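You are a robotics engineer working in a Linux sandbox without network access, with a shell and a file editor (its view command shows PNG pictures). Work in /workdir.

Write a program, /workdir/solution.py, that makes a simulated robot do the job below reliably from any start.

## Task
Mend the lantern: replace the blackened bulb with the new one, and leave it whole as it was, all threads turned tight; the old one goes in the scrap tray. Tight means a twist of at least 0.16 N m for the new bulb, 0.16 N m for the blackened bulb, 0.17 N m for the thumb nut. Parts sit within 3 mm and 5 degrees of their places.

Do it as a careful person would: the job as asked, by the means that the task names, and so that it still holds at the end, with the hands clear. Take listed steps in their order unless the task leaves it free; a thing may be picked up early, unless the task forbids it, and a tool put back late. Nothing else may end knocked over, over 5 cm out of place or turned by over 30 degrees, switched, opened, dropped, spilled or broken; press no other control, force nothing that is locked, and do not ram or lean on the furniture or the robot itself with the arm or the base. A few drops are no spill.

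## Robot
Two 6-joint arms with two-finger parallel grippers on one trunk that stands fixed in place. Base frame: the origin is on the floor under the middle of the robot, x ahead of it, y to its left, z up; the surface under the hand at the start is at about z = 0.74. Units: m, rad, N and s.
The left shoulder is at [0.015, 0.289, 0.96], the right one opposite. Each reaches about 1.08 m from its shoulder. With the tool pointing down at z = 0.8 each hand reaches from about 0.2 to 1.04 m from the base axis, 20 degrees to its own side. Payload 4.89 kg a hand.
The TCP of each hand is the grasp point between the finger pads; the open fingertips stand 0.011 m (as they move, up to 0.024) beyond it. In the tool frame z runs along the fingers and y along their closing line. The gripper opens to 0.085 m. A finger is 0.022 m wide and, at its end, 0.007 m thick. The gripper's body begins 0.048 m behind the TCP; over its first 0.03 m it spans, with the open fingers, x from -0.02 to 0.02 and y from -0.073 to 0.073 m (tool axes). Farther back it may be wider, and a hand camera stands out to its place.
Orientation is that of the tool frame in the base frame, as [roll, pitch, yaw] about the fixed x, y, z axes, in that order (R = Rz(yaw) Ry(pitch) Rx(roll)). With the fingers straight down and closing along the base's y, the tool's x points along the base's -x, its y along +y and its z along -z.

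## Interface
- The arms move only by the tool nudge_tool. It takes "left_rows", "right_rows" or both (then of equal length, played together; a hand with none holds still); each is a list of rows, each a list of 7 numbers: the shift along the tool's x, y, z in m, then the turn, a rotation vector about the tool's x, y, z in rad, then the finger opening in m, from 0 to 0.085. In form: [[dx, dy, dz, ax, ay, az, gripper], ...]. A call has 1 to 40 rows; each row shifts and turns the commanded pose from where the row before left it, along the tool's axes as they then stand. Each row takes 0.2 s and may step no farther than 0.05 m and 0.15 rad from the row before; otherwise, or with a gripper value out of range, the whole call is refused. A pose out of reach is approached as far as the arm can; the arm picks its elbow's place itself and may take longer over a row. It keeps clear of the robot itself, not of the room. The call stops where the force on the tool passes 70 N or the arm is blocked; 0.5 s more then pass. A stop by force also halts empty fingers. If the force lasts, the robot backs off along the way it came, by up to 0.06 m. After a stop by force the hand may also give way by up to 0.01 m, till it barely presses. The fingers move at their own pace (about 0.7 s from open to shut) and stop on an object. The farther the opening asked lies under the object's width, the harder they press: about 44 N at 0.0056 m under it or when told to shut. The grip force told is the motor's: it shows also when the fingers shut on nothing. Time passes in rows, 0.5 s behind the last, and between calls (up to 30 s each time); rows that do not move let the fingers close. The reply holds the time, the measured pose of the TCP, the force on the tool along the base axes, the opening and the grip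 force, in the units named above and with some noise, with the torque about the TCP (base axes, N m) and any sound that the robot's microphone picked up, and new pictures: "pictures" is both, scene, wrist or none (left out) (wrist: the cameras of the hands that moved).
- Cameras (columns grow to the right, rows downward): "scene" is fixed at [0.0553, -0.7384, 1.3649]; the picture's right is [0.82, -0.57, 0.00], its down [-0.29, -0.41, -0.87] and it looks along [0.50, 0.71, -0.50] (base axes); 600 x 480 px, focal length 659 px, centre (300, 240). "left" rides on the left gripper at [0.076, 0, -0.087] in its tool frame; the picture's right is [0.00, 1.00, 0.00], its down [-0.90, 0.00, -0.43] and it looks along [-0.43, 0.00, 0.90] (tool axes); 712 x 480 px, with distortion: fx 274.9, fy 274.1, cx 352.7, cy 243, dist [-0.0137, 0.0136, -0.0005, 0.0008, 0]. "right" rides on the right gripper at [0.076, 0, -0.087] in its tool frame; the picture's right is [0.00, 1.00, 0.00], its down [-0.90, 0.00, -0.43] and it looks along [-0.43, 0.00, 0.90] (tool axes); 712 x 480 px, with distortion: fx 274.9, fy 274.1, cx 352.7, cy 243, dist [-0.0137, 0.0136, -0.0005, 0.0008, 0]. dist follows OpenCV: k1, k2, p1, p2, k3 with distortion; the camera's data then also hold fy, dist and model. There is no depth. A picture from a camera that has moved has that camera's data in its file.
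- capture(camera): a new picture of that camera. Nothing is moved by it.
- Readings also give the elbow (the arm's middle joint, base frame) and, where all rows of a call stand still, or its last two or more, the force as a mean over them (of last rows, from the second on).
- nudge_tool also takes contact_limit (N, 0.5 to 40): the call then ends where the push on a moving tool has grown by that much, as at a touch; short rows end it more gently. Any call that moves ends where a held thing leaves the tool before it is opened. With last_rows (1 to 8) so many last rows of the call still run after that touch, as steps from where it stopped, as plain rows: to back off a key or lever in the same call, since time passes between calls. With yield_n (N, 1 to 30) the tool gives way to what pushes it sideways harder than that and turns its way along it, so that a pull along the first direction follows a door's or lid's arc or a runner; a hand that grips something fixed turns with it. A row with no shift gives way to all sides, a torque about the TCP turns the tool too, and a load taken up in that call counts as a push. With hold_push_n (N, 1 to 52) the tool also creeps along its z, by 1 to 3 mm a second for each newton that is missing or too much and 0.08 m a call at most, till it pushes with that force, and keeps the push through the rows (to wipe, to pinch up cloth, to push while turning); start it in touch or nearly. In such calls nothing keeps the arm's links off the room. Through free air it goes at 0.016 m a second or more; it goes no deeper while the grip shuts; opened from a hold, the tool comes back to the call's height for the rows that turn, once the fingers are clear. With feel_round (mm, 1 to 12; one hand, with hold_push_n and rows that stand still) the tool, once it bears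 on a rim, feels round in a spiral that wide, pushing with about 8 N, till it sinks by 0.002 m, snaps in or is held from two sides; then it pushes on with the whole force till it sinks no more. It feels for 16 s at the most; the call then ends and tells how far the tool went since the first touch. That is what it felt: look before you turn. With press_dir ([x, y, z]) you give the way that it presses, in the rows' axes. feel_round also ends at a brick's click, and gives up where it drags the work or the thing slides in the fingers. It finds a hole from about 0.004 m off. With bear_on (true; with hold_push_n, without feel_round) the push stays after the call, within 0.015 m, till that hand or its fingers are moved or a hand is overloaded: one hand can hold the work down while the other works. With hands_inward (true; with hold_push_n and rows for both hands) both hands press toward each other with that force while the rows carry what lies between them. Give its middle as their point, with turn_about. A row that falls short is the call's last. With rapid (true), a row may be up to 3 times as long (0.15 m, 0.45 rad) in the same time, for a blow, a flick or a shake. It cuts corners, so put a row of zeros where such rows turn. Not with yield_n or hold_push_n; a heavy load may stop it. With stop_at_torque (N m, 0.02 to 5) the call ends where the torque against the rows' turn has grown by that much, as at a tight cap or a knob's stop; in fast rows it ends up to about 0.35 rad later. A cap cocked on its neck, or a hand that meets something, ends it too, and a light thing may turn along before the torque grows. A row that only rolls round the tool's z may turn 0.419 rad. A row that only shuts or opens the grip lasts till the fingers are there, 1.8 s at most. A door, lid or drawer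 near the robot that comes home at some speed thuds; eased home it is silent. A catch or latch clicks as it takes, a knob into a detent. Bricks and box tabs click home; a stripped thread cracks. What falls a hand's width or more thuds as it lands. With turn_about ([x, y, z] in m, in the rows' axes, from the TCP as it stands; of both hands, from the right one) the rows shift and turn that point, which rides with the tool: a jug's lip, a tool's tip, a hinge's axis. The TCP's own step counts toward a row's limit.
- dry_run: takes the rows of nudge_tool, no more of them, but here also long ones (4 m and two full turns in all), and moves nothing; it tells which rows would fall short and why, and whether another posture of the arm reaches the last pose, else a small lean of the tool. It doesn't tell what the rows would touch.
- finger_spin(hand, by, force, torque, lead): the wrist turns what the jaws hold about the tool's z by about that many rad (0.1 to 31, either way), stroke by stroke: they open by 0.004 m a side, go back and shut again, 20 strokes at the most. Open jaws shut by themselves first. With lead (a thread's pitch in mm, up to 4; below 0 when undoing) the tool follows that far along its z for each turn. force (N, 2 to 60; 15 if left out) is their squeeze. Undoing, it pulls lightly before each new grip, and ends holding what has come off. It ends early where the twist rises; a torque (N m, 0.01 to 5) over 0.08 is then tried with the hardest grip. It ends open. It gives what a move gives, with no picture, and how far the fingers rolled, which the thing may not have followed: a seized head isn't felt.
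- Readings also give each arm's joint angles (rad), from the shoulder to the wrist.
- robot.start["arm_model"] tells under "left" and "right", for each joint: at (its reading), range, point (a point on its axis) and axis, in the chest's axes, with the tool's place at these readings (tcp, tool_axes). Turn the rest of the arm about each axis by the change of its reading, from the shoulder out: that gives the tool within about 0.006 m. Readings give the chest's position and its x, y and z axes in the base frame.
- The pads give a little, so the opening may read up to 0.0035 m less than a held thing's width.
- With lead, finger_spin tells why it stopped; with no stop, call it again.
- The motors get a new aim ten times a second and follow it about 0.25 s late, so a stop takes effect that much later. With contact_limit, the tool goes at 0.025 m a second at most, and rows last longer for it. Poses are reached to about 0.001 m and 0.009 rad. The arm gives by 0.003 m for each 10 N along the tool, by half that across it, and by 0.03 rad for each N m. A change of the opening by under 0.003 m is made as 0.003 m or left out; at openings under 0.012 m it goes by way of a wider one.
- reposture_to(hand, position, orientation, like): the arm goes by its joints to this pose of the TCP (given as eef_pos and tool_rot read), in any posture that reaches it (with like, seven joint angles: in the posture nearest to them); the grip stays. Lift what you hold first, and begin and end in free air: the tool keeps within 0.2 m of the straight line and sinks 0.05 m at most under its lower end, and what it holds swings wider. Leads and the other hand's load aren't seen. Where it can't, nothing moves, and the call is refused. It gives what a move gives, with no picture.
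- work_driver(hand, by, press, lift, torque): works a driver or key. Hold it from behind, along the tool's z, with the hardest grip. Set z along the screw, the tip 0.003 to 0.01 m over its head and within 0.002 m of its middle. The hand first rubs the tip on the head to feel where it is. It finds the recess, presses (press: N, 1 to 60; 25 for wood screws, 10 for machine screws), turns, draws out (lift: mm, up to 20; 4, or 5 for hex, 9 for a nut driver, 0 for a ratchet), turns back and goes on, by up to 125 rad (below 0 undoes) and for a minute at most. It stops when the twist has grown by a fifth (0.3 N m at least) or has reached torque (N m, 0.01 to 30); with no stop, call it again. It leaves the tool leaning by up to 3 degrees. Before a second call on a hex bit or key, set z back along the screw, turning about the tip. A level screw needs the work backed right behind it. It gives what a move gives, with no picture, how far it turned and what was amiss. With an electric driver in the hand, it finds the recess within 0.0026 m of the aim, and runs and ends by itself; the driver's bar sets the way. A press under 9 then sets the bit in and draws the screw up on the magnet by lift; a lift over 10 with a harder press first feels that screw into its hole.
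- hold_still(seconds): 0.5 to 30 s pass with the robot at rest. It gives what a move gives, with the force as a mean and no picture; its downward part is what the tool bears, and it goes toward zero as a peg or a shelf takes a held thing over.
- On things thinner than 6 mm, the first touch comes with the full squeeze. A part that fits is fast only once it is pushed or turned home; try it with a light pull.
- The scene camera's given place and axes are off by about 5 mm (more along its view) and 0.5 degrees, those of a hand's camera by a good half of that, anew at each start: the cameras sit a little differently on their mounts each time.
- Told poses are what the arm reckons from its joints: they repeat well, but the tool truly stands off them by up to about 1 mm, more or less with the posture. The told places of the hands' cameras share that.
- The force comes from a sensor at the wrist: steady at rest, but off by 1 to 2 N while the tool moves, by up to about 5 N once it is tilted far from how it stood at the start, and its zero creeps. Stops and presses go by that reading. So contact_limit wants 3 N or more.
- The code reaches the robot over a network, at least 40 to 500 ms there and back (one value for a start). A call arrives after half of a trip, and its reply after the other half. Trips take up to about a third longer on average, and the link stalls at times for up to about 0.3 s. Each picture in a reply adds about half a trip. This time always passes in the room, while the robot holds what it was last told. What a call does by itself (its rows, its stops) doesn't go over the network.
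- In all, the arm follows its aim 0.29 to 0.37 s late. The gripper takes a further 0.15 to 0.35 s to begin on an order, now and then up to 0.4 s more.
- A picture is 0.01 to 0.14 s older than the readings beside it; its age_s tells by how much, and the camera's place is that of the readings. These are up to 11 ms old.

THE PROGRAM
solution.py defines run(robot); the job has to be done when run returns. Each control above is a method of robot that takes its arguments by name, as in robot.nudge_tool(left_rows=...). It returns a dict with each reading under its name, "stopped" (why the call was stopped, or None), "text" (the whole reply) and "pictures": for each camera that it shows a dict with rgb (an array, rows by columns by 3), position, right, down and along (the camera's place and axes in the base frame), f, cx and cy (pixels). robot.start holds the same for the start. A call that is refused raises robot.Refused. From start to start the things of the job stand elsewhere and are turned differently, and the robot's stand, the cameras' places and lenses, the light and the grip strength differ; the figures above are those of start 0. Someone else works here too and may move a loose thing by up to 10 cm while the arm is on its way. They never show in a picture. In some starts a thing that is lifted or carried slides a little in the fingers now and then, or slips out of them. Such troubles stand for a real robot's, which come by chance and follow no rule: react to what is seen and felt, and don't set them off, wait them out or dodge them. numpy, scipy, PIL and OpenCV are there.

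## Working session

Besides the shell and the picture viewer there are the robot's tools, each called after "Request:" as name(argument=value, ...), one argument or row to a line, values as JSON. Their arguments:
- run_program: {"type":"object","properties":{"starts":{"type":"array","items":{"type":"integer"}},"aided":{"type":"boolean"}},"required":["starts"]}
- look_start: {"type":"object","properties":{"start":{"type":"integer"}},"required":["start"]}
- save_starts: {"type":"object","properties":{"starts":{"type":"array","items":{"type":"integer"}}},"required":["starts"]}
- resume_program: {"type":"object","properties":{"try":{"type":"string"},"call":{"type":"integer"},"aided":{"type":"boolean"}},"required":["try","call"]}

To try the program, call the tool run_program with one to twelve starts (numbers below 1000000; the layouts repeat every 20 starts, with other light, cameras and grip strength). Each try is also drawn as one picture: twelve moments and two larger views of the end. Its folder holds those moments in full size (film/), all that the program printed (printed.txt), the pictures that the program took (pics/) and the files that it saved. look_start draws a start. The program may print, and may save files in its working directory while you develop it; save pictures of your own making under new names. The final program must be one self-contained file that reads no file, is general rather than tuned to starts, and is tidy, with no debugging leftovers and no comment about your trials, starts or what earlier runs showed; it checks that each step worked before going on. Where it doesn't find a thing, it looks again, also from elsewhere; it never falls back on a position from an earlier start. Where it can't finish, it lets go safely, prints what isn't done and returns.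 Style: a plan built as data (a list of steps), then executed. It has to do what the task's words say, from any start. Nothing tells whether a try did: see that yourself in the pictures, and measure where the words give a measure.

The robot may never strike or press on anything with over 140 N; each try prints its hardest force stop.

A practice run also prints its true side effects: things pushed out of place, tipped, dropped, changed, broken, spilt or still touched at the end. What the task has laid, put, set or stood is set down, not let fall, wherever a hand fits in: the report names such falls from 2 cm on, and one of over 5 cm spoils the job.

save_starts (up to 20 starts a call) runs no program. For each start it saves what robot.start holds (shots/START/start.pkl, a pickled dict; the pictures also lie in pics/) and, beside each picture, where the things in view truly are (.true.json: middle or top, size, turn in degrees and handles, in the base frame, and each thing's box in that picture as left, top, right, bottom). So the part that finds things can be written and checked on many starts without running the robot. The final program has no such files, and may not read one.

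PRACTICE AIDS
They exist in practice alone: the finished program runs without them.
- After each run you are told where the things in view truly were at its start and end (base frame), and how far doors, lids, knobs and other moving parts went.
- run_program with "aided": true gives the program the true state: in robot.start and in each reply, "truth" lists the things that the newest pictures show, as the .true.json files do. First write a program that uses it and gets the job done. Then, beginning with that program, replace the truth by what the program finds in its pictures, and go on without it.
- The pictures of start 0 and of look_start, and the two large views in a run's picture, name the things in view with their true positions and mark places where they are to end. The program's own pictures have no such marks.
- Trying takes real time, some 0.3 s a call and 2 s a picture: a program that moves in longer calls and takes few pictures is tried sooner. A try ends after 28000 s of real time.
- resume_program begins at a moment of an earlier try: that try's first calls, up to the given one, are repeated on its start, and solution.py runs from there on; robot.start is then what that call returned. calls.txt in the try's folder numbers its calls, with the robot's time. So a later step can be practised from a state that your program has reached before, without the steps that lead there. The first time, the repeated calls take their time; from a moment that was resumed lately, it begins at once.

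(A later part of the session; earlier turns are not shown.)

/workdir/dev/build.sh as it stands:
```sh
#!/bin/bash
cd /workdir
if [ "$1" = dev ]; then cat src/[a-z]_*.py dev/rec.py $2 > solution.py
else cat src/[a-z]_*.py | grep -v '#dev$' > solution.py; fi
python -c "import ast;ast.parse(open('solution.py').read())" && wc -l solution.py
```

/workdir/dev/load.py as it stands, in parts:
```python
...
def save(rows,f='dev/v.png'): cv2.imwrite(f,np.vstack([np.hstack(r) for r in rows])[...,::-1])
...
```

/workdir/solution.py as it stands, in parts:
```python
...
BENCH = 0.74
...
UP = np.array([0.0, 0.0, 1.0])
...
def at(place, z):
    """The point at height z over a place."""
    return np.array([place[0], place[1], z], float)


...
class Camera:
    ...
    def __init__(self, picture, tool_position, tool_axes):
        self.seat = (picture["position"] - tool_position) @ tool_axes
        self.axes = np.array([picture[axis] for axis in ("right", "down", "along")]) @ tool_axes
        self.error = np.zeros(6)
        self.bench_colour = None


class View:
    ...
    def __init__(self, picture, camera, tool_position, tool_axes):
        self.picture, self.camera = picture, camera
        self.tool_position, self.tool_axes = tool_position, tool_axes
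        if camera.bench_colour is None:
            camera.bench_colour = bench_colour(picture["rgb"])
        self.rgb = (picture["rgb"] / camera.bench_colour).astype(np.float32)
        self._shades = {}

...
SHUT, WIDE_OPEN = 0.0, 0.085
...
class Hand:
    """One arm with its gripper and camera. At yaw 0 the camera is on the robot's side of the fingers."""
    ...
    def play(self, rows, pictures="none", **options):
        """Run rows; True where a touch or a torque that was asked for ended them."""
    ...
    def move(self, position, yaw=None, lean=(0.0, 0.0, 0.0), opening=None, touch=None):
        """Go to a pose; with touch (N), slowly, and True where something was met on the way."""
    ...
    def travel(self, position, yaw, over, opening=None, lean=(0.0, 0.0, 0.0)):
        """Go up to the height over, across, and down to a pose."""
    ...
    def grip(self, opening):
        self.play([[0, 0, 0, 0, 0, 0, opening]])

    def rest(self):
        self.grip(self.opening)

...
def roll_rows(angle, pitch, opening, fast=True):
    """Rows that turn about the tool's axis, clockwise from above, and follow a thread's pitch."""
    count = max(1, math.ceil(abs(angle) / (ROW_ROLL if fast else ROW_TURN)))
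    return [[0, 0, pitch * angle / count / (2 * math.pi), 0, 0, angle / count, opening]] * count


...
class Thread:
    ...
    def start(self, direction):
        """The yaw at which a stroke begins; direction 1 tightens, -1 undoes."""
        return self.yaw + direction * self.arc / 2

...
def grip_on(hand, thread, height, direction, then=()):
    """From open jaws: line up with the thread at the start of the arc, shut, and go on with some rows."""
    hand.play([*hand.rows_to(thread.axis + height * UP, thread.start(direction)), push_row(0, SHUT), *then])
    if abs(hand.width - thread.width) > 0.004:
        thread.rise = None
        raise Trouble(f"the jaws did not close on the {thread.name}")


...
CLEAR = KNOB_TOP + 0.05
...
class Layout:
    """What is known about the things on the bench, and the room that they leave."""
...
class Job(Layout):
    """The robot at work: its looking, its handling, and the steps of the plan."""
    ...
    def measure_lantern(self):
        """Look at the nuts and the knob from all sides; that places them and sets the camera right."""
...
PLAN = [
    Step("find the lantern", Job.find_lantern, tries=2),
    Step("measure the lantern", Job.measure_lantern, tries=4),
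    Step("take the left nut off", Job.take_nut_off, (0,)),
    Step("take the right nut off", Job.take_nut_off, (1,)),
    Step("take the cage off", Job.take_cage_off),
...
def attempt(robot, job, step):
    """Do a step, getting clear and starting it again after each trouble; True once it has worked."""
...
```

Request:
run_program(
  starts=[122,123,124,125,126,127,128,129,130,131,132,133],
)

```text
start 122: the program ran to its end; ended at 1241 s after 584 calls; force stops 0; side effects: none; picture: runs/021_start122/film.png
truly, at the start (base frame, m): caged glass middle [0.663, 0.04, 0.824], turned -90.0 degrees; new bulb middle [0.567, 0.17, 0.781], turned -95.0 degrees; thumb nut middle [0.663, 0.102, 0.782], turned -90.0 degrees; thumb nut middle [0.663, -0.022, 0.782], turned -90.0 degrees; blackened bulb middle [0.663, 0.04, 0.807], turned -90.0 degrees; scrap tray top [0.648, -0.106, 0.744], turned 84.0 degrees; socket lid middle [0.772, 0.345, 0.794], turned to -0.0 degrees (shut 0.0, open 115.0); green sample socket middle [0.768, 0.345, 0.768], turned -90.0 degrees; brown mailer right inner wall middle [0.593, 0.367, 0.741], turned to 0.0 degrees (shut 90.0, open 0.0); brown mailer right wall top middle [0.593, 0.404, 0.741], turned to 0.0 degrees (shut 90.0, open 0.0); brown mailer right back ear middle [0.68, 0.456, 0.741], turned to 0.0 degrees (shut 90.0, open 0.0); brown mailer right outer wall middle [0.593, 0.442, 0.741], turned to -0.0 degrees (shut 90.0, open 0.0); brown mailer right lid wing middle [0.768, 0.462, 0.741], turned to 0.0 degrees (shut 90.0, open 0.0); green bus bar middle [0.688, -0.255, 0.747], turned 0.0 degrees; brown bus bar middle [0.688, -0.295, 0.747], turned 0.0 degrees; strip gland middle [0.628, -0.387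, 0.752], turned -180.0 degrees
truly, at the end (base frame, m): caged glass middle [0.663, 0.041, 0.824], turned -90.0 degrees; new bulb middle [0.663, 0.04, 0.807], turned 159.0 degrees; thumb nut middle [0.663, 0.102, 0.782], turned -85.0 degrees; thumb nut middle [0.663, -0.022, 0.782], turned 27.0 degrees; blackened bulb middle [0.648, -0.107, 0.781], turned 85.0 degrees; scrap tray top [0.648, -0.106, 0.744], turned 84.0 degrees; bulb holder middle [0.565, 0.14, 0.75], turned -95.0 degrees; rocker switch middle [0.623, -0.52, 0.753], turned -90.0 degrees; terminal block middle [0.623, -0.465, 0.747], turned -90.0 degrees; scrap tray middle [0.648, -0.106, 0.757], turned -96.0 degrees; strip gland middle [0.628, -0.387, 0.752], turned -180.0 degrees; strip base middle [0.718, -0.535, 0.769], turned -90.0 degrees; lantern leaflet middle [0.937, 0.02, 0.873], turned -87.0 degrees
truly, parts that move: socket lid turns from 0 (shut) to 115 (open) degrees: -0 at the start, -0 to -0 on the way, -0 at the end; brown mailer right inner wall turns from 90 (shut) to 0 (open) degrees: 0 at the start, 0 to 0 on the way, 0 at the end; brown mailer right wall top turns from 90 (shut) to 0 (open) degrees: 0 at the start, 0 to 0 on the way, 0 at the end; brown mailer right back ear turns from 90 (shut) to 0 (open) degrees: 0 at the start, 0 to 0 on the way, 0 at the end; brown mailer right outer wall turns from 90 (shut) to 0 (open) degrees: -0 at the start, -0 to -0 on the way, -0 at the end; brown mailer right lid wing turns from 90 (shut) to 0 (open) degrees: 0 at the start, 0 to 0 on the way, 0 at the end; brown mailer right front ear turns from 90 (shut) to 0 (open) degrees: -0 at the start, -0 to -0 on the way, -0 at the end; brown mailer back wall turns from 90 (shut) to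 0 (open) degrees: -0 at the start, -0 to -0 on the way, -0 at the end
The lantern is mended.

start 123: the program ran to its end; ended at 1124 s after 581 calls; force stops 0; side effects: none; picture: runs/021_start123/film.png
truly, at the start (base frame, m): caged glass middle [0.613, -0.06, 0.824], turned -90.0 degrees; new bulb middle [0.479, 0.028, 0.781], turned -80.0 degrees; thumb nut middle [0.613, 0.002, 0.782], turned -90.0 degrees; thumb nut middle [0.613, -0.122, 0.782], turned -90.0 degrees; blackened bulb middle [0.613, -0.06, 0.807], turned -90.0 degrees; scrap tray top [0.578, -0.23, 0.744], turned 90.0 degrees; socket lid middle [0.722, 0.245, 0.794], turned to -0.0 degrees (shut 0.0, open 115.0); brown mailer right inner wall middle [0.543, 0.267, 0.741], turned to 0.0 degrees (shut 90.0, open 0.0); bulb holder middle [0.484, -0.002, 0.75], turned -80.0 degrees; brown mailer right wall top middle [0.543, 0.304, 0.741], turned to 0.0 degrees (shut 90.0, open 0.0); green sample socket middle [0.718, 0.245, 0.768], turned -90.0 degrees; green bus bar middle [0.638, -0.355, 0.747], turned 0.0 degrees; brown bus bar middle [0.638, -0.395, 0.747], turned 0.0 degrees; blue bus bar middle [0.638, -0.435, 0.747], turned 0.0 degrees; brown mailer right outer wall middle [0.543, 0.342, 0.741], turned to -0.0 degrees (shut 90.0, open 0.0); strip gland middle [0.578, -0.487, 0.752], turned -180.0 degrees
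truly, at the end (base frame, m): caged glass middle [0.613, -0.059, 0.824], turned -90.0 degrees; new bulb middle [0.613, -0.06, 0.807], turned 174.0 degrees; thumb nut middle [0.613, 0.002, 0.782], turned -54.0 degrees; thumb nut middle [0.613, -0.122, 0.782], turned -44.0 degrees; blackened bulb middle [0.579, -0.229, 0.781], turned 84.0 degrees; scrap tray top [0.578, -0.23, 0.744], turned 90.0 degrees; brown mailer left front ear middle [0.456, 0.584, 0.741], turned to -0.0 degrees (shut 90.0, open 0.0); brown mailer front wall middle [0.455, 0.47, 0.741], turned to 0.0 degrees (shut 90.0, open 0.0); brown mailer left outer wall middle [0.543, 0.598, 0.741], turned to -0.0 degrees (shut 90.0, open 0.0); brown mailer left wall top middle [0.543, 0.636, 0.741], turned to 0.0 degrees (shut 90.0, open 0.0); brown mailer left inner wall middle [0.543, 0.673, 0.741], turned to 0.0 degrees (shut 90.0, open 0.0); brown mailer middle [0.543, 0.47, 0.741], turned -90.0 degrees; bulb holder middle [0.484, -0.002, 0.75], turned -80.0 degrees; brown mailer left back ear middle [0.63, 0.584, 0.741], turned to 0.0 degrees (shut 90.0, open 0.0); brown mailer right front ear middle [0.456, 0.356, 0.741], turned to -0.0 degrees (shut 90.0, open 0.0); brown mailer back wall middle [0.631, 0.47, 0.741], turned to -0.0 degrees (shut 90.0, open 0.0)
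truly, parts that move: socket lid turns from 0 (shut) to 115 (open) degrees: -0 at the start, -0 to -0 on the way, -0 at the end; brown mailer right inner wall turns from 90 (shut) to 0 (open) degrees: 0 at the start, 0 to 0 on the way, 0 at the end; brown mailer right wall top turns from 90 (shut) to 0 (open) degrees: 0 at the start, 0 to 0 on the way, 0 at the end; brown mailer right outer wall turns from 90 (shut) to 0 (open) degrees: -0 at the start, -0 to -0 on the way, -0 at the end; brown mailer left front ear turns from 90 (shut) to 0 (open) degrees: -0 at the start, -0 to -0 on the way, -0 at the end; brown mailer front wall turns from 90 (shut) to 0 (open) degrees: 0 at the start, 0 to 0 on the way, 0 at the end; brown mailer left outer wall turns from 90 (shut) to 0 (open) degrees: -0 at the start, -0 to -0 on the way, -0 at the end; brown mailer left wall top turns from 90 (shut) to 0 (open) degrees: 0 at the start, 0 to 0 on the way, 0 at the end
The lantern is mended.

start 124: the program ran to its end; ended at 1202 s after 585 calls; force stops 0; side effects: none; picture: runs/021_start124/film.png
truly, at the start (base frame, m): caged glass middle [0.613, 0.04, 0.824], turned -90.0 degrees; new bulb middle [0.441, 0.047, 0.781], turned -103.0 degrees; thumb nut middle [0.613, 0.102, 0.782], turned -90.0 degrees; thumb nut middle [0.613, -0.022, 0.782], turned -90.0 degrees; blackened bulb middle [0.613, 0.04, 0.807], turned -90.0 degrees; scrap tray top [0.578, -0.13, 0.744], turned 90.0 degrees; socket lid middle [0.722, 0.345, 0.794], turned to -0.0 degrees (shut 0.0, open 115.0); brown mailer right inner wall middle [0.543, 0.367, 0.741], turned to 0.0 degrees (shut 90.0, open 0.0); green bus bar middle [0.638, -0.255, 0.747], turned 0.0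 degrees; brown bus bar middle [0.638, -0.295, 0.747], turned 0.0 degrees; blue bus bar middle [0.638, -0.335, 0.747], turned 0.0 degrees; strip gland middle [0.578, -0.387, 0.752], turned -180.0 degrees; green sample socket middle [0.718, 0.345, 0.768], turned -90.0 degrees; brown mailer right wall top middle [0.543, 0.404, 0.741], turned to 0.0 degrees (shut 90.0, open 0.0); scrap tray middle [0.578, -0.13, 0.757], turned -90.0 degrees; brown mailer right outer wall middle [0.543, 0.442, 0.741], turned to -0.0 degrees (shut 90.0, open 0.0)
truly, at the end (base frame, m): caged glass middle [0.613, 0.039, 0.824], turned -90.0 degrees; new bulb middle [0.613, 0.04, 0.807], turned 150.0 degrees; thumb nut middle [0.613, 0.102, 0.782], turned -85.0 degrees; thumb nut middle [0.613, -0.022, 0.782], turned -46.0 degrees; blackened bulb middle [0.578, -0.13, 0.781], turned 84.0 degrees; scrap tray top [0.578, -0.13, 0.744], turned 90.0 degrees; rocker switch middle [0.573, -0.52, 0.753], turned -90.0 degrees; bulb holder middle [0.434, 0.018, 0.75], turned -103.0 degrees; terminal block middle [0.573, -0.465, 0.747], turned -90.0 degrees; lantern leaflet middle [0.779, 0.055, 0.873], turned -87.0 degrees; scrap tray middle [0.578, -0.13, 0.757], turned -90.0 degrees; strip base middle [0.668, -0.535, 0.769], turned -90.0 degrees; strip gland middle [0.578, -0.387, 0.752], turned -180.0 degrees; neutral bar middle [0.563, -0.925, 0.751], turned -90.0 degrees; blue bus bar middle [0.638, -0.335, 0.747], turned 0.0 degrees
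truly, parts that move: socket lid turns from 0 (shut) to 115 (open) degrees: -0 at the start, -0 to -0 on the way, -0 at the end; brown mailer right inner wall turns from 90 (shut) to 0 (open) degrees: 0 at the start, 0 to 0 on the way, 0 at the end; brown mailer right wall top turns from 90 (shut) to 0 (open) degrees: 0 at the start, 0 to 0 on the way, 0 at the end; brown mailer right outer wall turns from 90 (shut) to 0 (open) degrees: -0 at the start, -0 to -0 on the way, -0 at the end; brown mailer left front ear turns from 90 (shut) to 0 (open) degrees: -0 at the start, -0 to -0 on the way, -0 at the end; brown mailer front wall turns from 90 (shut) to 0 (open) degrees: 0 at the start, 0 to 0 on the way, 0 at the end; brown mailer left outer wall turns from 90 (shut) to 0 (open) degrees: -0 at the start, -0 to -0 on the way, -0 at the end; brown mailer left wall top turns from 90 (shut) to 0 (open) degrees: 0 at the start, 0 to 0 on the way, 0 at the end
The lantern is mended.

start 125: the program ran to its end; ended at 1229 s after 581 calls; force stops 0; side effects: none; picture: runs/021_start125/film.png
truly, at the start (base frame, m): caged glass middle [0.613, 0.09, 0.824], turned -90.0 degrees; new bulb middle [0.496, 0.166, 0.781], turned -125.0 degrees; thumb nut middle [0.613, 0.152, 0.782], turned -90.0 degrees; thumb nut middle [0.613, 0.028, 0.782], turned -90.0 degrees; blackened bulb middle [0.613, 0.09, 0.807], turned -90.0 degrees; scrap tray top [0.578, -0.08, 0.744], turned 90.0 degrees; socket lid middle [0.722, 0.395, 0.794], turned to -0.0 degrees (shut 0.0, open 115.0); green sample socket middle [0.718, 0.395, 0.768], turned -90.0 degrees; scrap tray middle [0.578, -0.08, 0.757], turned -90.0 degrees; green bus bar middle [0.638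, -0.205, 0.747], turned 0.0 degrees; brown bus bar middle [0.638, -0.245, 0.747], turned 0.0 degrees; brown mailer right lid wing middle [0.718, 0.512, 0.741], turned to 0.0 degrees (shut 90.0, open 0.0); brown mailer right back ear middle [0.63, 0.506, 0.741], turned to 0.0 degrees (shut 90.0, open 0.0); blue bus bar middle [0.638, -0.285, 0.747], turned 0.0 degrees; strip gland middle [0.578, -0.337, 0.752], turned -180.0 degrees; brown mailer right inner wall middle [0.543, 0.417, 0.741], turned to 0.0 degrees (shut 90.0, open 0.0)
truly, at the end (base frame, m): caged glass middle [0.614, 0.09, 0.824], turned -90.0 degrees; new bulb middle [0.613, 0.09, 0.807], turned 128.0 degrees; thumb nut middle [0.613, 0.152, 0.782], turned -159.0 degrees; thumb nut middle [0.613, 0.028, 0.782], turned -47.0 degrees; blackened bulb middle [0.578, -0.08, 0.781], turned 84.0 degrees; scrap tray top [0.578, -0.08, 0.744], turned 90.0 degrees; rocker switch middle [0.573, -0.47, 0.753], turned -90.0 degrees; bulb holder middle [0.479, 0.141, 0.75], turned -125.0 degrees; terminal block middle [0.573, -0.415, 0.747], turned -90.0 degrees; scrap tray middle [0.578, -0.08, 0.757], turned -90.0 degrees; strip gland middle [0.578, -0.337, 0.752], turned -180.0 degrees; strip base middle [0.668, -0.485, 0.769], turned -90.0 degrees; lantern leaflet middle [0.808, 0.086, 0.873], turned -89.0 degrees; neutral bar middle [0.563, -0.875, 0.751], turned -90.0 degrees; blue bus bar middle [0.638, -0.285, 0.747], turned 0.0 degrees
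truly, parts that move: socket lid turns from 0 (shut) to 115 (open) degrees: -0 at the start, -0 to -0 on the way, -0 at the end; brown mailer right lid wing turns from 90 (shut) to 0 (open) degrees: 0 at the start, 0 to 0 on the way, 0 at the end; brown mailer right back ear turns from 90 (shut) to 0 (open) degrees: 0 at the start, 0 to 0 on the way, 0 at the end; brown mailer right inner wall turns from 90 (shut) to 0 (open) degrees: 0 at the start, 0 to 0 on the way, 0 at the end; brown mailer right wall top turns from 90 (shut) to 0 (open) degrees: 0 at the start, 0 to 0 on the way, 0 at the end; brown mailer right outer wall turns from 90 (shut) to 0 (open) degrees: -0 at the start, -0 to -0 on the way, -0 at the end; brown mailer right front ear turns from 90 (shut) to 0 (open) degrees: -0 at the start, -0 to -0 on the way, -0 at the end
The lantern is mended.

start 126: the program ran to its end; ended at 1138 s after 607 calls; force stops 0; side effects: none; picture: runs/021_start126/film.png
truly, at the start (base frame, m): caged glass middle [0.613, 0.04, 0.824], turned -90.0 degrees; new bulb middle [0.465, 0.1, 0.781], turned -57.0 degrees; thumb nut middle [0.613, 0.102, 0.782], turned -90.0 degrees; thumb nut middle [0.613, -0.022, 0.782], turned -90.0 degrees; blackened bulb middle [0.613, 0.04, 0.807], turned -90.0 degrees; scrap tray top [0.578, -0.13, 0.744], turned 90.0 degrees; socket lid middle [0.722, 0.345, 0.794], turned to -0.0 degrees (shut 0.0, open 115.0); brown mailer right inner wall middle [0.543, 0.367, 0.741], turned to 0.0 degrees (shut 90.0, open 0.0); scrap tray middle [0.578, -0.13, 0.757], turned -90.0 degrees; brown mailer right wall top middle [0.543, 0.404, 0.741], turned to 0.0 degrees (shut 90.0, open 0.0); green bus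 bar middle [0.638, -0.255, 0.747], turned 0.0 degrees; brown mailer right outer wall middle [0.543, 0.442, 0.741], turned to -0.0 degrees (shut 90.0, open 0.0); green sample socket middle [0.718, 0.345, 0.768], turned -90.0 degrees; brown bus bar middle [0.638, -0.295, 0.747], turned 0.0 degrees; brown mailer right front ear middle [0.456, 0.456, 0.741], turned to -0.0 degrees (shut 90.0, open 0.0); brown mailer right back ear middle [0.63, 0.456, 0.741], turned to 0.0 degrees (shut 90.0, open 0.0)
truly, at the end (base frame, m): caged glass middle [0.613, 0.041, 0.824], turned -90.0 degrees; new bulb middle [0.613, 0.04, 0.807], turned -162.0 degrees; thumb nut middle [0.613, 0.102, 0.782], turned -66.0 degrees; thumb nut middle [0.613, -0.022, 0.782], turned -41.0 degrees; blackened bulb middle [0.577, -0.13, 0.781], turned 85.0 degrees; scrap tray top [0.578, -0.13, 0.744], turned 90.0 degrees; rocker switch middle [0.573, -0.52, 0.753], turned -90.0 degrees; bulb holder middle [0.481, 0.075, 0.75], turned -57.0 degrees; terminal block middle [0.573, -0.465, 0.747], turned -90.0 degrees; strip gland middle [0.578, -0.387, 0.752], turned -180.0 degrees; scrap tray middle [0.578, -0.13, 0.757], turned -90.0 degrees; strip base middle [0.668, -0.535, 0.769], turned -90.0 degrees; neutral bar middle [0.563, -0.925, 0.751], turned -90.0 degrees; blue bus bar middle [0.638, -0.335, 0.747], turned 0.0 degrees
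truly, parts that move: socket lid turns from 0 (shut) to 115 (open) degrees: -0 at the start, -0 to -0 on the way, -0 at the end; brown mailer right inner wall turns from 90 (shut) to 0 (open) degrees: 0 at the start, 0 to 0 on the way, 0 at the end; brown mailer right wall top turns from 90 (shut) to 0 (open) degrees: 0 at the start, 0 to 0 on the way, 0 at the end; brown mailer right outer wall turns from 90 (shut) to 0 (open) degrees: -0 at the start, -0 to -0 on the way, -0 at the end; brown mailer right front ear turns from 90 (shut) to 0 (open) degrees: -0 at the start, -0 to -0 on the way, -0 at the end; brown mailer right back ear turns from 90 (shut) to 0 (open) degrees: 0 at the start, 0 to 0 on the way, 0 at the end; brown mailer right lid wing turns from 90 (shut) to 0 (open) degrees: 0 at the start, 0 to 0 on the way, 0 at the end
Trying to screw the right nut on: stopped in row 5 (left hand): the held thing left the tool; the commanded pose is now the measured one
The lantern is mended.

start 127: the program ran to its end; ended at 1049 s after 580 calls; force stops 0; side effects: none; picture: runs/021_start127/film.png
truly, at the start (base frame, m): caged glass middle [0.563, 0.09, 0.824], turned -90.0 degrees; new bulb middle [0.466, 0.097, 0.781], turned -102.0 degrees; thumb nut middle [0.563, 0.152, 0.782], turned -90.0 degrees; thumb nut middle [0.563, 0.028, 0.782], turned -90.0 degrees; blackened bulb middle [0.563, 0.09, 0.807], turned -90.0 degrees; scrap tray top [0.6, -0.062, 0.744], turned -80.0 degrees; socket lid middle [0.672, 0.395, 0.794], turned to -0.0 degrees (shut 0.0, open 115.0); green sample socket middle [0.668, 0.395, 0.768], turned -90.0 degrees; brown mailer right back ear middle [0.58, 0.506, 0.741], turned to 0.0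 degrees (shut 90.0, open 0.0); brown mailer right lid wing middle [0.668, 0.513, 0.741], turned to 0.0 degrees (shut 90.0, open 0.0); brown mailer right inner wall middle [0.493, 0.417, 0.741], turned to 0.0 degrees (shut 90.0, open 0.0); brown mailer right wall top middle [0.493, 0.454, 0.741], turned to 0.0 degrees (shut 90.0, open 0.0); brown mailer right outer wall middle [0.493, 0.492, 0.741], turned to -0.0 degrees (shut 90.0, open 0.0); scrap tray middle [0.6, -0.062, 0.757], turned 100.0 degrees; green bus bar middle [0.588, -0.205, 0.747], turned 0.0 degrees; brown mailer back wall middle [0.581, 0.62, 0.741], turned to -0.0 degrees (shut 90.0, open 0.0)
truly, at the end (base frame, m): caged glass middle [0.563, 0.09, 0.824], turned -90.0 degrees; new bulb middle [0.563, 0.09, 0.807], turned 152.0 degrees; thumb nut middle [0.563, 0.152, 0.782], turned -73.0 degrees; thumb nut middle [0.563, 0.028, 0.782], turned -36.0 degrees; blackened bulb middle [0.599, -0.062, 0.781], turned 85.0 degrees; scrap tray top [0.6, -0.062, 0.744], turned -80.0 degrees; rocker switch middle [0.523, -0.47, 0.753], turned -90.0 degrees; terminal block middle [0.523, -0.415, 0.747], turned -90.0 degrees; bulb holder middle [0.459, 0.068, 0.75], turned -102.0 degrees; strip base middle [0.618, -0.485, 0.769], turned -90.0 degrees; strip gland middle [0.528, -0.337, 0.752], turned -180.0 degrees; scrap tray middle [0.6, -0.062, 0.757], turned 100.0 degrees; strip hood middle [0.733, -0.485, 0.759], turned -90.0 degrees; neutral bar middle [0.513, -0.875, 0.751], turned -90.0 degrees; blue bus bar middle [0.588, -0.285, 0.747], turned 0.0 degrees; lantern leaflet middle [0.812, 0.121, 0.873], turned -93.0 degrees
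truly, parts that move: socket lid turns from 0 (shut) to 115 (open) degrees: -0 at the start, -0 to -0 on the way, -0 at the end; brown mailer right back ear turns from 90 (shut) to 0 (open) degrees: 0 at the start, 0 to 0 on the way, 0 at the end; brown mailer right lid wing turns from 90 (shut) to 0 (open) degrees: 0 at the start, 0 to 0 on the way, 0 at the end; brown mailer right inner wall turns from 90 (shut) to 0 (open) degrees: 0 at the start, 0 to 0 on the way, 0 at the end; brown mailer right wall top turns from 90 (shut) to 0 (open) degrees: 0 at the start, 0 to 0 on the way, 0 at the end; brown mailer right outer wall turns from 90 (shut) to 0 (open) degrees: -0 at the start, -0 to -0 on the way, -0 at the end; brown mailer back wall turns from 90 (shut) to 0 (open) degrees: -0 at the start, -0 to -0 on the way, -0 at the end; brown mailer right front ear turns from 90 (shut) to 0 (open) degrees: -0 at the start, -0 to -0 on the way, -0 at the end
The lantern is mended.

start 128: the program ran to its end; ended at 1108 s after 588 calls; force stops 0; side effects: none; picture: runs/021_start128/film.png
truly, at the start (base frame, m): caged glass middle [0.663, 0.09, 0.824], turned -90.0 degrees; new bulb middle [0.49, 0.072, 0.781], turned -70.0 degrees; thumb nut middle [0.663, 0.152, 0.782], turned -90.0 degrees; thumb nut middle [0.663, 0.028, 0.782], turned -90.0 degrees; blackened bulb middle [0.663, 0.09, 0.807], turned -90.0 degrees; scrap tray top [0.628, -0.08, 0.744], turned 90.0 degrees; green bus bar middle [0.688, -0.205, 0.747], turned 0.0 degrees; brown bus bar middle [0.688, -0.245, 0.747], turned 0.0 degrees; scrap tray middle [0.628, -0.08, 0.757], turned -90.0 degrees; brown mailer right inner wall middle [0.593, 0.417, 0.741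], turned to 0.0 degrees (shut 90.0, open 0.0); strip gland middle [0.628, -0.337, 0.752], turned -180.0 degrees; blue bus bar middle [0.688, -0.285, 0.747], turned 0.0 degrees; brown mailer right wall top middle [0.593, 0.454, 0.741], turned to 0.0 degrees (shut 90.0, open 0.0); socket lid middle [0.772, 0.395, 0.794], turned to -0.0 degrees (shut 0.0, open 115.0); brown mailer right outer wall middle [0.593, 0.492, 0.741], turned to -0.0 degrees (shut 90.0, open 0.0); brown mailer right front ear middle [0.506, 0.506, 0.741], turned to -0.0 degrees (shut 90.0, open 0.0)
truly, at the end (base frame, m): caged glass middle [0.663, 0.089, 0.824], turned -90.0 degrees; new bulb middle [0.663, 0.09, 0.807], turned 178.0 degrees; thumb nut middle [0.663, 0.152, 0.782], turned -87.0 degrees; thumb nut middle [0.663, 0.028, 0.782], turned -44.0 degrees; blackened bulb middle [0.627, -0.081, 0.781], turned 73.0 degrees; scrap tray top [0.628, -0.08, 0.744], turned 90.0 degrees; bulb holder middle [0.5, 0.044, 0.75], turned -70.0 degrees; rocker switch middle [0.623, -0.47, 0.753], turned -90.0 degrees; terminal block middle [0.623, -0.415, 0.747], turned -90.0 degrees; scrap tray middle [0.628, -0.08, 0.757], turned -90.0 degrees; strip gland middle [0.628, -0.337, 0.752], turned -180.0 degrees; strip base middle [0.718, -0.485, 0.769], turned -90.0 degrees
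truly, parts that move: brown mailer right inner wall turns from 90 (shut) to 0 (open) degrees: 0 at the start, 0 to 0 on the way, 0 at the end; brown mailer right wall top turns from 90 (shut) to 0 (open) degrees: 0 at the start, 0 to 0 on the way, 0 at the end; socket lid turns from 0 (shut) to 115 (open) degrees: -0 at the start, -0 to -0 on the way, -0 at the end; brown mailer right outer wall turns from 90 (shut) to 0 (open) degrees: -0 at the start, -0 to -0 on the way, -0 at the end; brown mailer right front ear turns from 90 (shut) to 0 (open) degrees: -0 at the start, -0 to -0 on the way, -0 at the end; brown mailer right back ear turns from 90 (shut) to 0 (open) degrees: 0 at the start, 0 to 0 on the way, 0 at the end; brown mailer right lid wing turns from 90 (shut) to 0 (open) degrees: 0 at the start, 0 to 0 on the way, 0 at the end
The lantern is mended.

start 129: the program ran to its end; ended at 1095 s after 581 calls; force stops 0; side effects: none; picture: runs/021_start129/film.png
truly, at the start (base frame, m): caged glass middle [0.613, 0.04, 0.824], turned -90.0 degrees; new bulb middle [0.455, 0.095, 0.781], turned -96.0 degrees; thumb nut middle [0.613, 0.102, 0.782], turned -90.0 degrees; thumb nut middle [0.613, -0.022, 0.782], turned -90.0 degrees; blackened bulb middle [0.613, 0.04, 0.807], turned -90.0 degrees; scrap tray top [0.578, -0.13, 0.744], turned 90.0 degrees; scrap tray middle [0.578, -0.13, 0.757], turned -90.0 degrees; green bus bar middle [0.638, -0.255, 0.747], turned 0.0 degrees; brown bus bar middle [0.638, -0.295, 0.747], turned 0.0 degrees; blue bus bar middle [0.638, -0.335, 0.747], turned 0.0 degrees; bulb holder middle [0.452, 0.065, 0.75], turned -96.0 degrees; strip gland middle [0.578, -0.387, 0.752], turned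 -180.0 degrees; socket lid middle [0.722, 0.345, 0.794], turned to -0.0 degrees (shut 0.0, open 115.0); brown mailer right inner wall middle [0.543, 0.367, 0.741], turned to 0.0 degrees (shut 90.0, open 0.0); cartridge fuse middle [0.783, -0.31, 0.76], turned -90.0 degrees; fuse block middle [0.783, -0.31, 0.747], turned -90.0 degrees
truly, at the end (base frame, m): caged glass middle [0.613, 0.04, 0.824], turned -90.0 degrees; new bulb middle [0.613, 0.04, 0.807], turned 157.0 degrees; thumb nut middle [0.613, 0.102, 0.782], turned -98.0 degrees; thumb nut middle [0.613, -0.022, 0.782], turned 43.0 degrees; blackened bulb middle [0.578, -0.13, 0.781], turned 84.0 degrees; scrap tray top [0.578, -0.13, 0.744], turned 90.0 degrees; rocker switch middle [0.573, -0.52, 0.753], turned -90.0 degrees; bulb holder middle [0.452, 0.065, 0.75], turned -96.0 degrees; terminal block middle [0.573, -0.465, 0.747], turned -90.0 degrees; lantern leaflet middle [0.795, 0.067, 0.873], turned -93.0 degrees; scrap tray middle [0.578, -0.13, 0.757], turned -90.0 degrees; strip base middle [0.668, -0.535, 0.769], turned -90.0 degrees; strip gland middle [0.578, -0.387, 0.752], turned -180.0 degrees; neutral bar middle [0.563, -0.925, 0.751], turned -90.0 degrees; blue bus bar middle [0.638, -0.335, 0.747], turned 0.0 degrees
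truly, parts that move: socket lid turns from 0 (shut) to 115 (open) degrees: -0 at the start, -0 to -0 on the way, -0 at the end; brown mailer right inner wall turns from 90 (shut) to 0 (open) degrees: 0 at the start, 0 to 0 on the way, 0 at the end; brown mailer left front ear turns from 90 (shut) to 0 (open) degrees: -0 at the start, -0 to -0 on the way, -0 at the end; brown mailer front wall turns from 90 (shut) to 0 (open) degrees: 0 at the start, 0 to 0 on the way, 0 at the end; brown mailer left outer wall turns from 90 (shut) to 0 (open) degrees: -0 at the start, -0 to -0 on the way, -0 at the end; brown mailer left wall top turns from 90 (shut) to 0 (open) degrees: 0 at the start, 0 to 0 on the way, 0 at the end; brown mailer left inner wall turns from 90 (shut) to 0 (open) degrees: 0 at the start, 0 to 0 on the way, 0 at the end; brown mailer right front ear turns from 90 (shut) to 0 (open) degrees: -0 at the start, -0 to -0 on the way, -0 at the end
The lantern is mended.

start 130: the program ran to its end; ended at 1123 s after 575 calls; force stops 0; side effects: none; picture: runs/021_start130/film.png
truly, at the start (base frame, m): caged glass middle [0.613, 0.04, 0.824], turned -90.0 degrees; new bulb middle [0.494, 0.129, 0.781], turned -103.0 degrees; thumb nut middle [0.613, 0.102, 0.782], turned -90.0 degrees; thumb nut middle [0.613, -0.022, 0.782], turned -90.0 degrees; blackened bulb middle [0.613, 0.04, 0.807], turned -90.0 degrees; scrap tray top [0.65, -0.113, 0.744], turned -89.0 degrees; green bus bar middle [0.638, -0.255, 0.747], turned 0.0 degrees; brown bus bar middle [0.638, -0.295, 0.747], turned 0.0 degrees; blue bus bar middle [0.638, -0.335, 0.747], turned 0.0 degrees; socket lid middle [0.722, 0.345, 0.794], turned to -0.0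 degrees (shut 0.0, open 115.0); brown mailer right inner wall middle [0.543, 0.367, 0.741], turned to 0.0 degrees (shut 90.0, open 0.0); strip gland middle [0.578, -0.387, 0.752], turned -180.0 degrees; brown mailer right wall top middle [0.543, 0.404, 0.741], turned to 0.0 degrees (shut 90.0, open 0.0); scrap tray middle [0.65, -0.113, 0.757], turned 91.0 degrees; cartridge fuse middle [0.783, -0.31, 0.76], turned -90.0 degrees; green sample socket middle [0.718, 0.345, 0.768], turned -90.0 degrees
truly, at the end (base frame, m): caged glass middle [0.613, 0.041, 0.824], turned -91.0 degrees; new bulb middle [0.613, 0.04, 0.807], turned 92.0 degrees; thumb nut middle [0.613, 0.102, 0.782], turned -64.0 degrees; thumb nut middle [0.613, -0.022, 0.782], turned -49.0 degrees; blackened bulb middle [0.65, -0.113, 0.781], turned 85.0 degrees; scrap tray top [0.65, -0.113, 0.744], turned -89.0 degrees; rocker switch middle [0.573, -0.52, 0.753], turned -90.0 degrees; bulb holder middle [0.488, 0.1, 0.75], turned -103.0 degrees; terminal block middle [0.573, -0.465, 0.747], turned -90.0 degrees; strip gland middle [0.578, -0.387, 0.752], turned -180.0 degrees; strip base middle [0.668, -0.535, 0.769], turned -90.0 degrees; scrap tray middle [0.65, -0.113, 0.757], turned 91.0 degrees; neutral bar middle [0.563, -0.925, 0.751], turned -90.0 degrees; blue bus bar middle [0.638, -0.335, 0.747], turned 0.0 degrees
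truly, parts that move: socket lid turns from 0 (shut) to 115 (open) degrees: -0 at the start, -0 to -0 on the way, -0 at the end; brown mailer right inner wall turns from 90 (shut) to 0 (open) degrees: 0 at the start, 0 to 0 on the way, 0 at the end; brown mailer right wall top turns from 90 (shut) to 0 (open) degrees: 0 at the start, 0 to 0 on the way, 0 at the end; brown mailer left front ear turns from 90 (shut) to 0 (open) degrees: -0 at the start, -0 to -0 on the way, -0 at the end; brown mailer front wall turns from 90 (shut) to 0 (open) degrees: 0 at the start, 0 to 0 on the way, 0 at the end; brown mailer left outer wall turns from 90 (shut) to 0 (open) degrees: -0 at the start, -0 to -0 on the way, -0 at the end; brown mailer left wall top turns from 90 (shut) to 0 (open) degrees: 0 at the start, 0 to 0 on the way, 0 at the end; brown mailer left inner wall turns from 90 (shut) to 0 (open) degrees: 0 at the start, 0 to 0 on the way, 0 at the end
The lantern is mended.

start 131: the program ran to its end; ended at 1090 s after 594 calls; force stops 0; side effects: none; picture: runs/021_start131/film.png
truly, at the start (base frame, m): caged glass middle [0.613, 0.04, 0.824], turned -90.0 degrees; new bulb middle [0.508, 0.131, 0.781], turned -119.0 degrees; thumb nut middle [0.613, 0.102, 0.782], turned -90.0 degrees; thumb nut middle [0.613, -0.022, 0.782], turned -90.0 degrees; blackened bulb middle [0.613, 0.04, 0.807], turned -90.0 degrees; scrap tray top [0.578, -0.13, 0.744], turned 90.0 degrees; socket lid middle [0.722, 0.345, 0.794], turned to -0.0 degrees (shut 0.0, open 115.0); green sample socket middle [0.718, 0.345, 0.768], turned -90.0 degrees; green bus bar middle [0.638, -0.255, 0.747], turned 0.0 degrees; brown bus bar middle [0.638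, -0.295, 0.747], turned 0.0 degrees; scrap tray middle [0.578, -0.13, 0.757], turned -90.0 degrees; cartridge fuse middle [0.783, -0.31, 0.76], turned -90.0 degrees; blue bus bar middle [0.638, -0.335, 0.747], turned 0.0 degrees; fuse block middle [0.783, -0.31, 0.747], turned -90.0 degrees; brown mailer right inner wall middle [0.543, 0.367, 0.741], turned to 0.0 degrees (shut 90.0, open 0.0); brown mailer right back ear middle [0.63, 0.456, 0.741], turned to 0.0 degrees (shut 90.0, open 0.0)
truly, at the end (base frame, m): caged glass middle [0.613, 0.041, 0.824], turned -90.0 degrees; new bulb middle [0.613, 0.04, 0.807], turned 137.0 degrees; thumb nut middle [0.613, 0.102, 0.782], turned 9.0 degrees; thumb nut middle [0.613, -0.022, 0.782], turned -47.0 degrees; blackened bulb middle [0.578, -0.13, 0.781], turned 84.0 degrees; scrap tray top [0.578, -0.13, 0.744], turned 90.0 degrees; rocker switch middle [0.573, -0.52, 0.753], turned -90.0 degrees; bulb holder middle [0.493, 0.105, 0.75], turned -119.0 degrees; terminal block middle [0.573, -0.465, 0.747], turned -90.0 degrees; strip gland middle [0.578, -0.387, 0.752], turned -180.0 degrees; scrap tray middle [0.578, -0.13, 0.757], turned -90.0 degrees; strip base middle [0.668, -0.535, 0.769], turned -90.0 degrees; neutral bar middle [0.563, -0.925, 0.751], turned -90.0 degrees; blue bus bar middle [0.638, -0.335, 0.747], turned 0.0 degrees
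truly, parts that move: socket lid turns from 0 (shut) to 115 (open) degrees: -0 at the start, -0 to -0 on the way, -0 at the end; brown mailer right inner wall turns from 90 (shut) to 0 (open) degrees: 0 at the start, 0 to 0 on the way, 0 at the end; brown mailer right back ear turns from 90 (shut) to 0 (open) degrees: 0 at the start, 0 to 0 on the way, 0 at the end; brown mailer right lid wing turns from 90 (shut) to 0 (open) degrees: 0 at the start, 0 to 0 on the way, 0 at the end; brown mailer right wall top turns from 90 (shut) to 0 (open) degrees: 0 at the start, 0 to 0 on the way, 0 at the end; brown mailer right outer wall turns from 90 (shut) to 0 (open) degrees: -0 at the start, -0 to -0 on the way, -0 at the end; brown mailer right front ear turns from 90 (shut) to 0 (open) degrees: -0 at the start, -0 to -0 on the way, -0 at the end
Trying to take the cage off: stopped in row 2 (left hand): the held thing left the tool; the commanded pose is now the measured one
The lantern is mended.

start 132: the program ran to its end; ended at 1259 s after 580 calls; force stops 0; side effects: none; picture: runs/021_start132/film.png
truly, at the start (base frame, m): caged glass middle [0.663, -0.01, 0.824], turned -90.0 degrees; new bulb middle [0.504, 0.033, 0.781], turned -83.0 degrees; thumb nut middle [0.663, 0.052, 0.782], turned -90.0 degrees; thumb nut middle [0.663, -0.072, 0.782], turned -90.0 degrees; blackened bulb middle [0.663, -0.01, 0.807], turned -90.0 degrees; scrap tray top [0.628, -0.18, 0.744], turned 90.0 degrees; socket lid middle [0.772, 0.295, 0.794], turned to -0.0 degrees (shut 0.0, open 115.0); brown mailer right inner wall middle [0.593, 0.317, 0.741], turned to 0.0 degrees (shut 90.0, open 0.0); green sample socket middle [0.768, 0.295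, 0.768], turned -90.0 degrees; brown mailer right wall top middle [0.593, 0.354, 0.741], turned to 0.0 degrees (shut 90.0, open 0.0); brown mailer right outer wall middle [0.593, 0.392, 0.741], turned to -0.0 degrees (shut 90.0, open 0.0); brown mailer right back ear middle [0.68, 0.406, 0.741], turned to 0.0 degrees (shut 90.0, open 0.0); scrap tray middle [0.628, -0.18, 0.757], turned -90.0 degrees; brown mailer right front ear middle [0.506, 0.406, 0.741], turned to -0.0 degrees (shut 90.0, open 0.0); brown mailer right lid wing middle [0.768, 0.412, 0.741], turned to 0.0 degrees (shut 90.0, open 0.0); green bus bar middle [0.688, -0.305, 0.747], turned 0.0 degrees
truly, at the end (base frame, m): caged glass middle [0.662, -0.01, 0.824], turned -90.0 degrees; new bulb middle [0.663, -0.01, 0.807], turned 173.0 degrees; thumb nut middle [0.663, 0.052, 0.782], turned -97.0 degrees; thumb nut middle [0.663, -0.072, 0.782], turned -63.0 degrees; blackened bulb middle [0.628, -0.18, 0.781], turned 84.0 degrees; scrap tray top [0.628, -0.18, 0.744], turned 90.0 degrees; brown mailer left front ear middle [0.506, 0.634, 0.741], turned to -0.0 degrees (shut 90.0, open 0.0); brown mailer front wall middle [0.505, 0.52, 0.741], turned to 0.0 degrees (shut 90.0, open 0.0); brown mailer left outer wall middle [0.593, 0.648, 0.741], turned to -0.0 degrees (shut 90.0, open 0.0); brown mailer left wall top middle [0.593, 0.686, 0.741], turned to 0.0 degrees (shut 90.0, open 0.0); brown mailer left inner wall middle [0.593, 0.723, 0.741], turned to 0.0 degrees (shut 90.0, open 0.0); bulb holder middle [0.508, 0.003, 0.75], turned -83.0 degrees; brown mailer middle [0.593, 0.52, 0.741], turned -90.0 degrees; brown mailer right front ear middle [0.506, 0.406, 0.741], turned to -0.0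 degrees (shut 90.0, open 0.0); scrap tray middle [0.628, -0.18, 0.757], turned -90.0 degrees; brown mailer left back ear middle [0.68, 0.634, 0.741], turned to 0.0 degrees (shut 90.0, open 0.0)
truly, parts that move: socket lid turns from 0 (shut) to 115 (open) degrees: -0 at the start, -0 to -0 on the way, -0 at the end; brown mailer right inner wall turns from 90 (shut) to 0 (open) degrees: 0 at the start, 0 to 0 on the way, 0 at the end; brown mailer right wall top turns from 90 (shut) to 0 (open) degrees: 0 at the start, 0 to 0 on the way, 0 at the end; brown mailer right outer wall turns from 90 (shut) to 0 (open) degrees: -0 at the start, -0 to -0 on the way, -0 at the end; brown mailer right back ear turns from 90 (shut) to 0 (open) degrees: 0 at the start, 0 to 0 on the way, 0 at the end; brown mailer right front ear turns from 90 (shut) to 0 (open) degrees: -0 at the start, -0 to -0 on the way, -0 at the end; brown mailer right lid wing turns from 90 (shut) to 0 (open) degrees: 0 at the start, 0 to 0 on the way, 0 at the end; brown mailer left front ear turns from 90 (shut) to 0 (open) degrees: -0 at the start, -0 to -0 on the way, -0 at the end
The lantern is mended.

start 133: the program ran to its end; ended at 1119 s after 631 calls; force stops 0; side effects: none; picture: runs/021_start133/film.png
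truly, at the start (base frame, m): caged glass middle [0.563, 0.04, 0.824], turned -90.0 degrees; new bulb middle [0.386, 0.05, 0.781], turned -99.0 degrees; thumb nut middle [0.563, 0.102, 0.782], turned -90.0 degrees; thumb nut middle [0.563, -0.022, 0.782], turned -90.0 degrees; blackened bulb middle [0.563, 0.04, 0.807], turned -90.0 degrees; scrap tray top [0.528, -0.13, 0.744], turned 90.0 degrees; socket lid middle [0.672, 0.345, 0.794], turned to -0.0 degrees (shut 0.0, open 115.0); scrap tray middle [0.528, -0.13, 0.757], turned -90.0 degrees; green bus bar middle [0.588, -0.255, 0.747], turned 0.0 degrees; brown bus bar middle [0.588, -0.295, 0.747], turned 0.0 degrees; green sample socket middle [0.668, 0.345, 0.768], turned -90.0 degrees; blue bus bar middle [0.588, -0.335, 0.747], turned 0.0 degrees; strip gland middle [0.528, -0.387, 0.752], turned -180.0 degrees; cartridge fuse middle [0.733, -0.31, 0.76], turned -90.0 degrees; brown mailer right inner wall middle [0.493, 0.367, 0.741], turned to 0.0 degrees (shut 90.0, open 0.0); fuse block middle [0.733, -0.31, 0.747], turned -90.0 degrees
truly, at the end (base frame, m): caged glass middle [0.563, 0.04, 0.824], turned -90.0 degrees; new bulb middle [0.563, 0.04, 0.807], turned 154.0 degrees; thumb nut middle [0.563, 0.102, 0.782], turned -65.0 degrees; thumb nut middle [0.563, -0.022, 0.782], turned -44.0 degrees; blackened bulb middle [0.528, -0.13, 0.781], turned 84.0 degrees; scrap tray top [0.528, -0.13, 0.744], turned 90.0 degrees; rocker switch middle [0.523, -0.52, 0.753], turned -90.0 degrees; terminal block middle [0.523, -0.465, 0.747], turned -90.0 degrees; bulb holder middle [0.381, 0.02, 0.75], turned -99.0 degrees; strip base middle [0.618, -0.535, 0.769], turned -90.0 degrees; strip gland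 middle [0.528, -0.387, 0.752], turned -180.0 degrees; scrap tray middle [0.528, -0.13, 0.757], turned -90.0 degrees; strip hood middle [0.733, -0.535, 0.759], turned -90.0 degrees; neutral bar middle [0.513, -0.925, 0.751], turned -90.0 degrees; blue bus bar middle [0.588, -0.335, 0.747], turned 0.0 degrees; earth bar middle [0.563, -0.925, 0.751], turned -90.0 degrees
truly, parts that move: socket lid turns from 0 (shut) to 115 (open) degrees: -0 at the start, -0 to -0 on the way, -0 at the end; brown mailer right inner wall turns from 90 (shut) to 0 (open) degrees: 0 at the start, 0 to 0 on the way, 0 at the end; brown mailer right wall top turns from 90 (shut) to 0 (open) degrees: 0 at the start, 0 to 0 on the way, 0 at the end; brown mailer right back ear turns from 90 (shut) to 0 (open) degrees: 0 at the start, 0 to 0 on the way, 0 at the end; brown mailer right outer wall turns from 90 (shut) to 0 (open) degrees: -0 at the start, -0 to -0 on the way, -0 at the end; brown mailer right lid wing turns from 90 (shut) to 0 (open) degrees: 0 at the start, 0 to 0 on the way, 0 at the end; brown mailer right front ear turns from 90 (shut) to 0 (open) degrees: -0 at the start, -0 to -0 on the way, -0 at the end
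Trying to take the cage off: stopped in row 4 (left hand): the held thing left the tool; the commanded pose is now the measured one
Trying to screw the right nut on: the nut slid in the fingers
The lantern is mended.
```

```bash
cd /workdir; ls runs/021_start131; tail -32 runs/021_start131/calls.txt | cut -c1-260; ls runs/021_start131/pics | tail -6
```

```text
calls.txt
film
film.png
pics
printed.txt
solution.py
563 1043.7 s nudge_tool
564 1045.0 s nudge_tool
565 1046.9 s nudge_tool
566 1048.6 s nudge_tool
567 1049.9 s nudge_tool
568 1052.0 s nudge_tool
569 1053.5 s nudge_tool
570 1056.9 s nudge_tool
571 1059.8 s nudge_tool
572 1061.5 s nudge_tool
573 1064.0 s nudge_tool
574 1066.0 s nudge_tool
575 1067.5 s nudge_tool
576 1068.8 s nudge_tool
577 1069.7 s nudge_tool
578 1070.6 s nudge_tool
579 1071.5 s nudge_tool
580 1072.4 s nudge_tool
581 1073.3 s nudge_tool
582 1074.2 s nudge_tool
583 1075.1 s nudge_tool
584 1076.0 s nudge_tool
585 1077.3 s nudge_tool
586 1078.2 s nudge_tool
587 1079.1 s nudge_tool
588 1080.5 s nudge_tool
589 1083.6 s nudge_tool
590 1084.5 s nudge_tool
591 1085.5 s nudge_tool
592 1086.4 s nudge_tool
593 1088.7 s nudge_tool
594 1089.6 s nudge_tool
647_left.json
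647_left.png
649_left.json
649_left.png
651_left.json
651_left.png
```

```bash
cd /workdir; python - <<'EOF'
from PIL import Image, ImageDraw
import glob
W,H=330,260
im=Image.new('RGB',(W*4,H*3))
for i,s in enumerate(range(122,134)):
    f=sorted(glob.glob(f'runs/021_start{s}/pics/*.png'))[-1]
    p=Image.open(f).crop((356-130,240-110,356+130,240+95)).resize((W,H),Image.LANCZOS)
    ImageDraw.Draw(p).text((4,4),str(s),fill=(255,0,255))
    im.paste(p,(W*(i%4),H*(i//4)))
im.save('/tmp/ends.png')
EOF
```

```text
(no output)
```

View /tmp/ends.png

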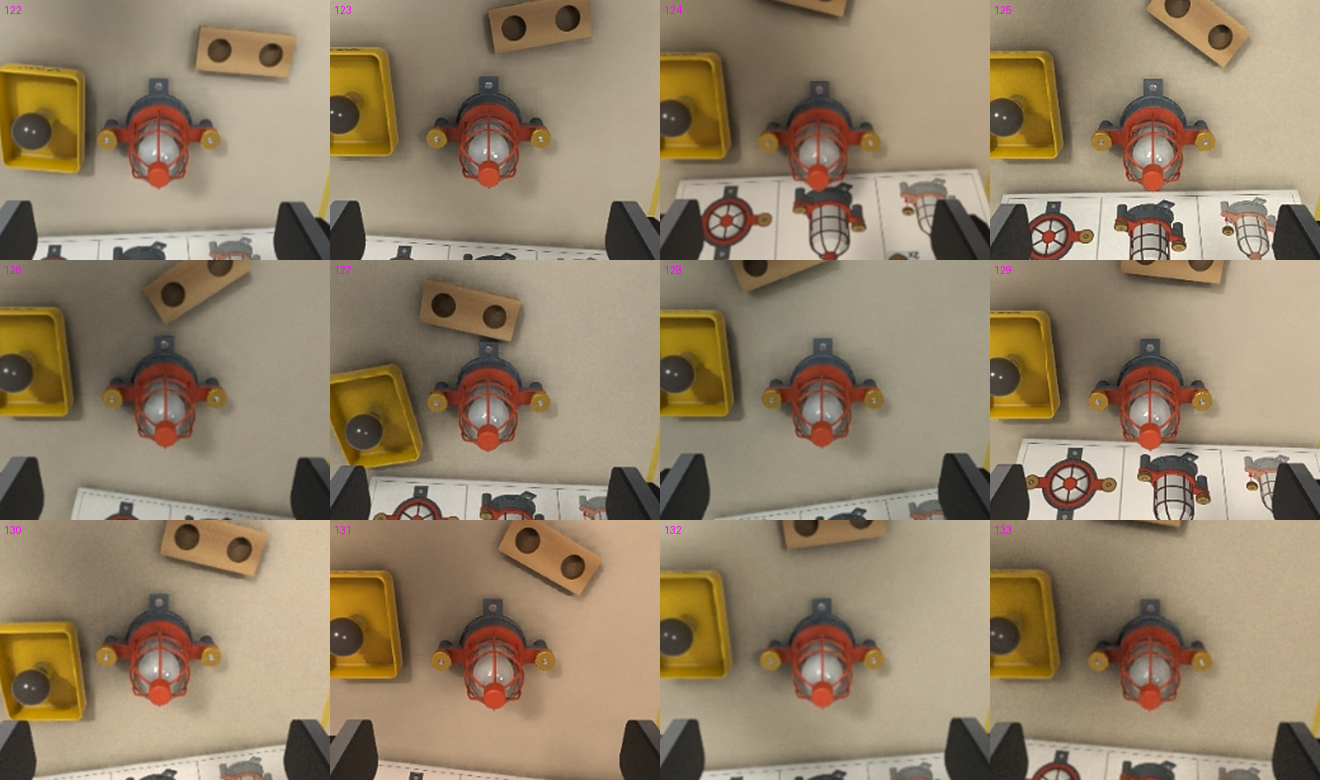

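```bash
cd /workdir; cp solution.py dev/v3/solution.py; cat > dev/x4.py <<'EOF'
def _peak(hand, thread, name):
    hand.travel(thread.axis + 0.03 * UP, thread.start(-1), CLEAR, thread.opening)
    hand.move(thread.axis, thread.start(-1)); hand.rest(); zero = hand.twist
    grip_on(hand, thread, 0.0, -1); tw = []
    for _ in range(12):
        hand.play(roll_rows(-0.04, thread.pitch, SHUT, False)); tw.append(round(zero - hand.twist, 2))
    print(name, 'undo twist', tw)
    hand.grip(thread.opening); hand.move(thread.axis + 0.03 * UP)
def _exp(robot):
    side = 'left' if 'left' in robot.start['pictures'] else 'right'
    robot.start['arm_model'] = {'left': {'point': [[0.06, 0.42, 0]]}, 'right': {'point': [[0.06, -0.42, 0]]}}; robot.start['chest position'] = [0, 0, 0.96]
    job = Job.__new__(Job); hand = Hand(robot, side); job.hands = {side: hand}; job.hand = hand; job.held = None
    robot._side = side; job.pivot = hand.pivot
    Layout.__init__(job, at(hand.position + [0.1, 0, 0], BENCH)); job.pivot = hand.pivot
    job.measure_lantern()
    for i in (0, 1): _peak(hand, job.studs[i], f'nut{i}')
    for step in PLAN[2:5]: attempt(robot, job, step)
    _peak(hand, job.socket, 'bulb')
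_run = _exp
EOF
dev/build.sh dev dev/x4.py; for s in 126 130 131 133; do tail -1 runs/021_start$s/calls.txt; done
```

```text
1600 solution.py
607 1137.5 s nudge_tool
575 1122.7 s nudge_tool
594 1089.6 s nudge_tool
631 1119.4 s nudge_tool
```

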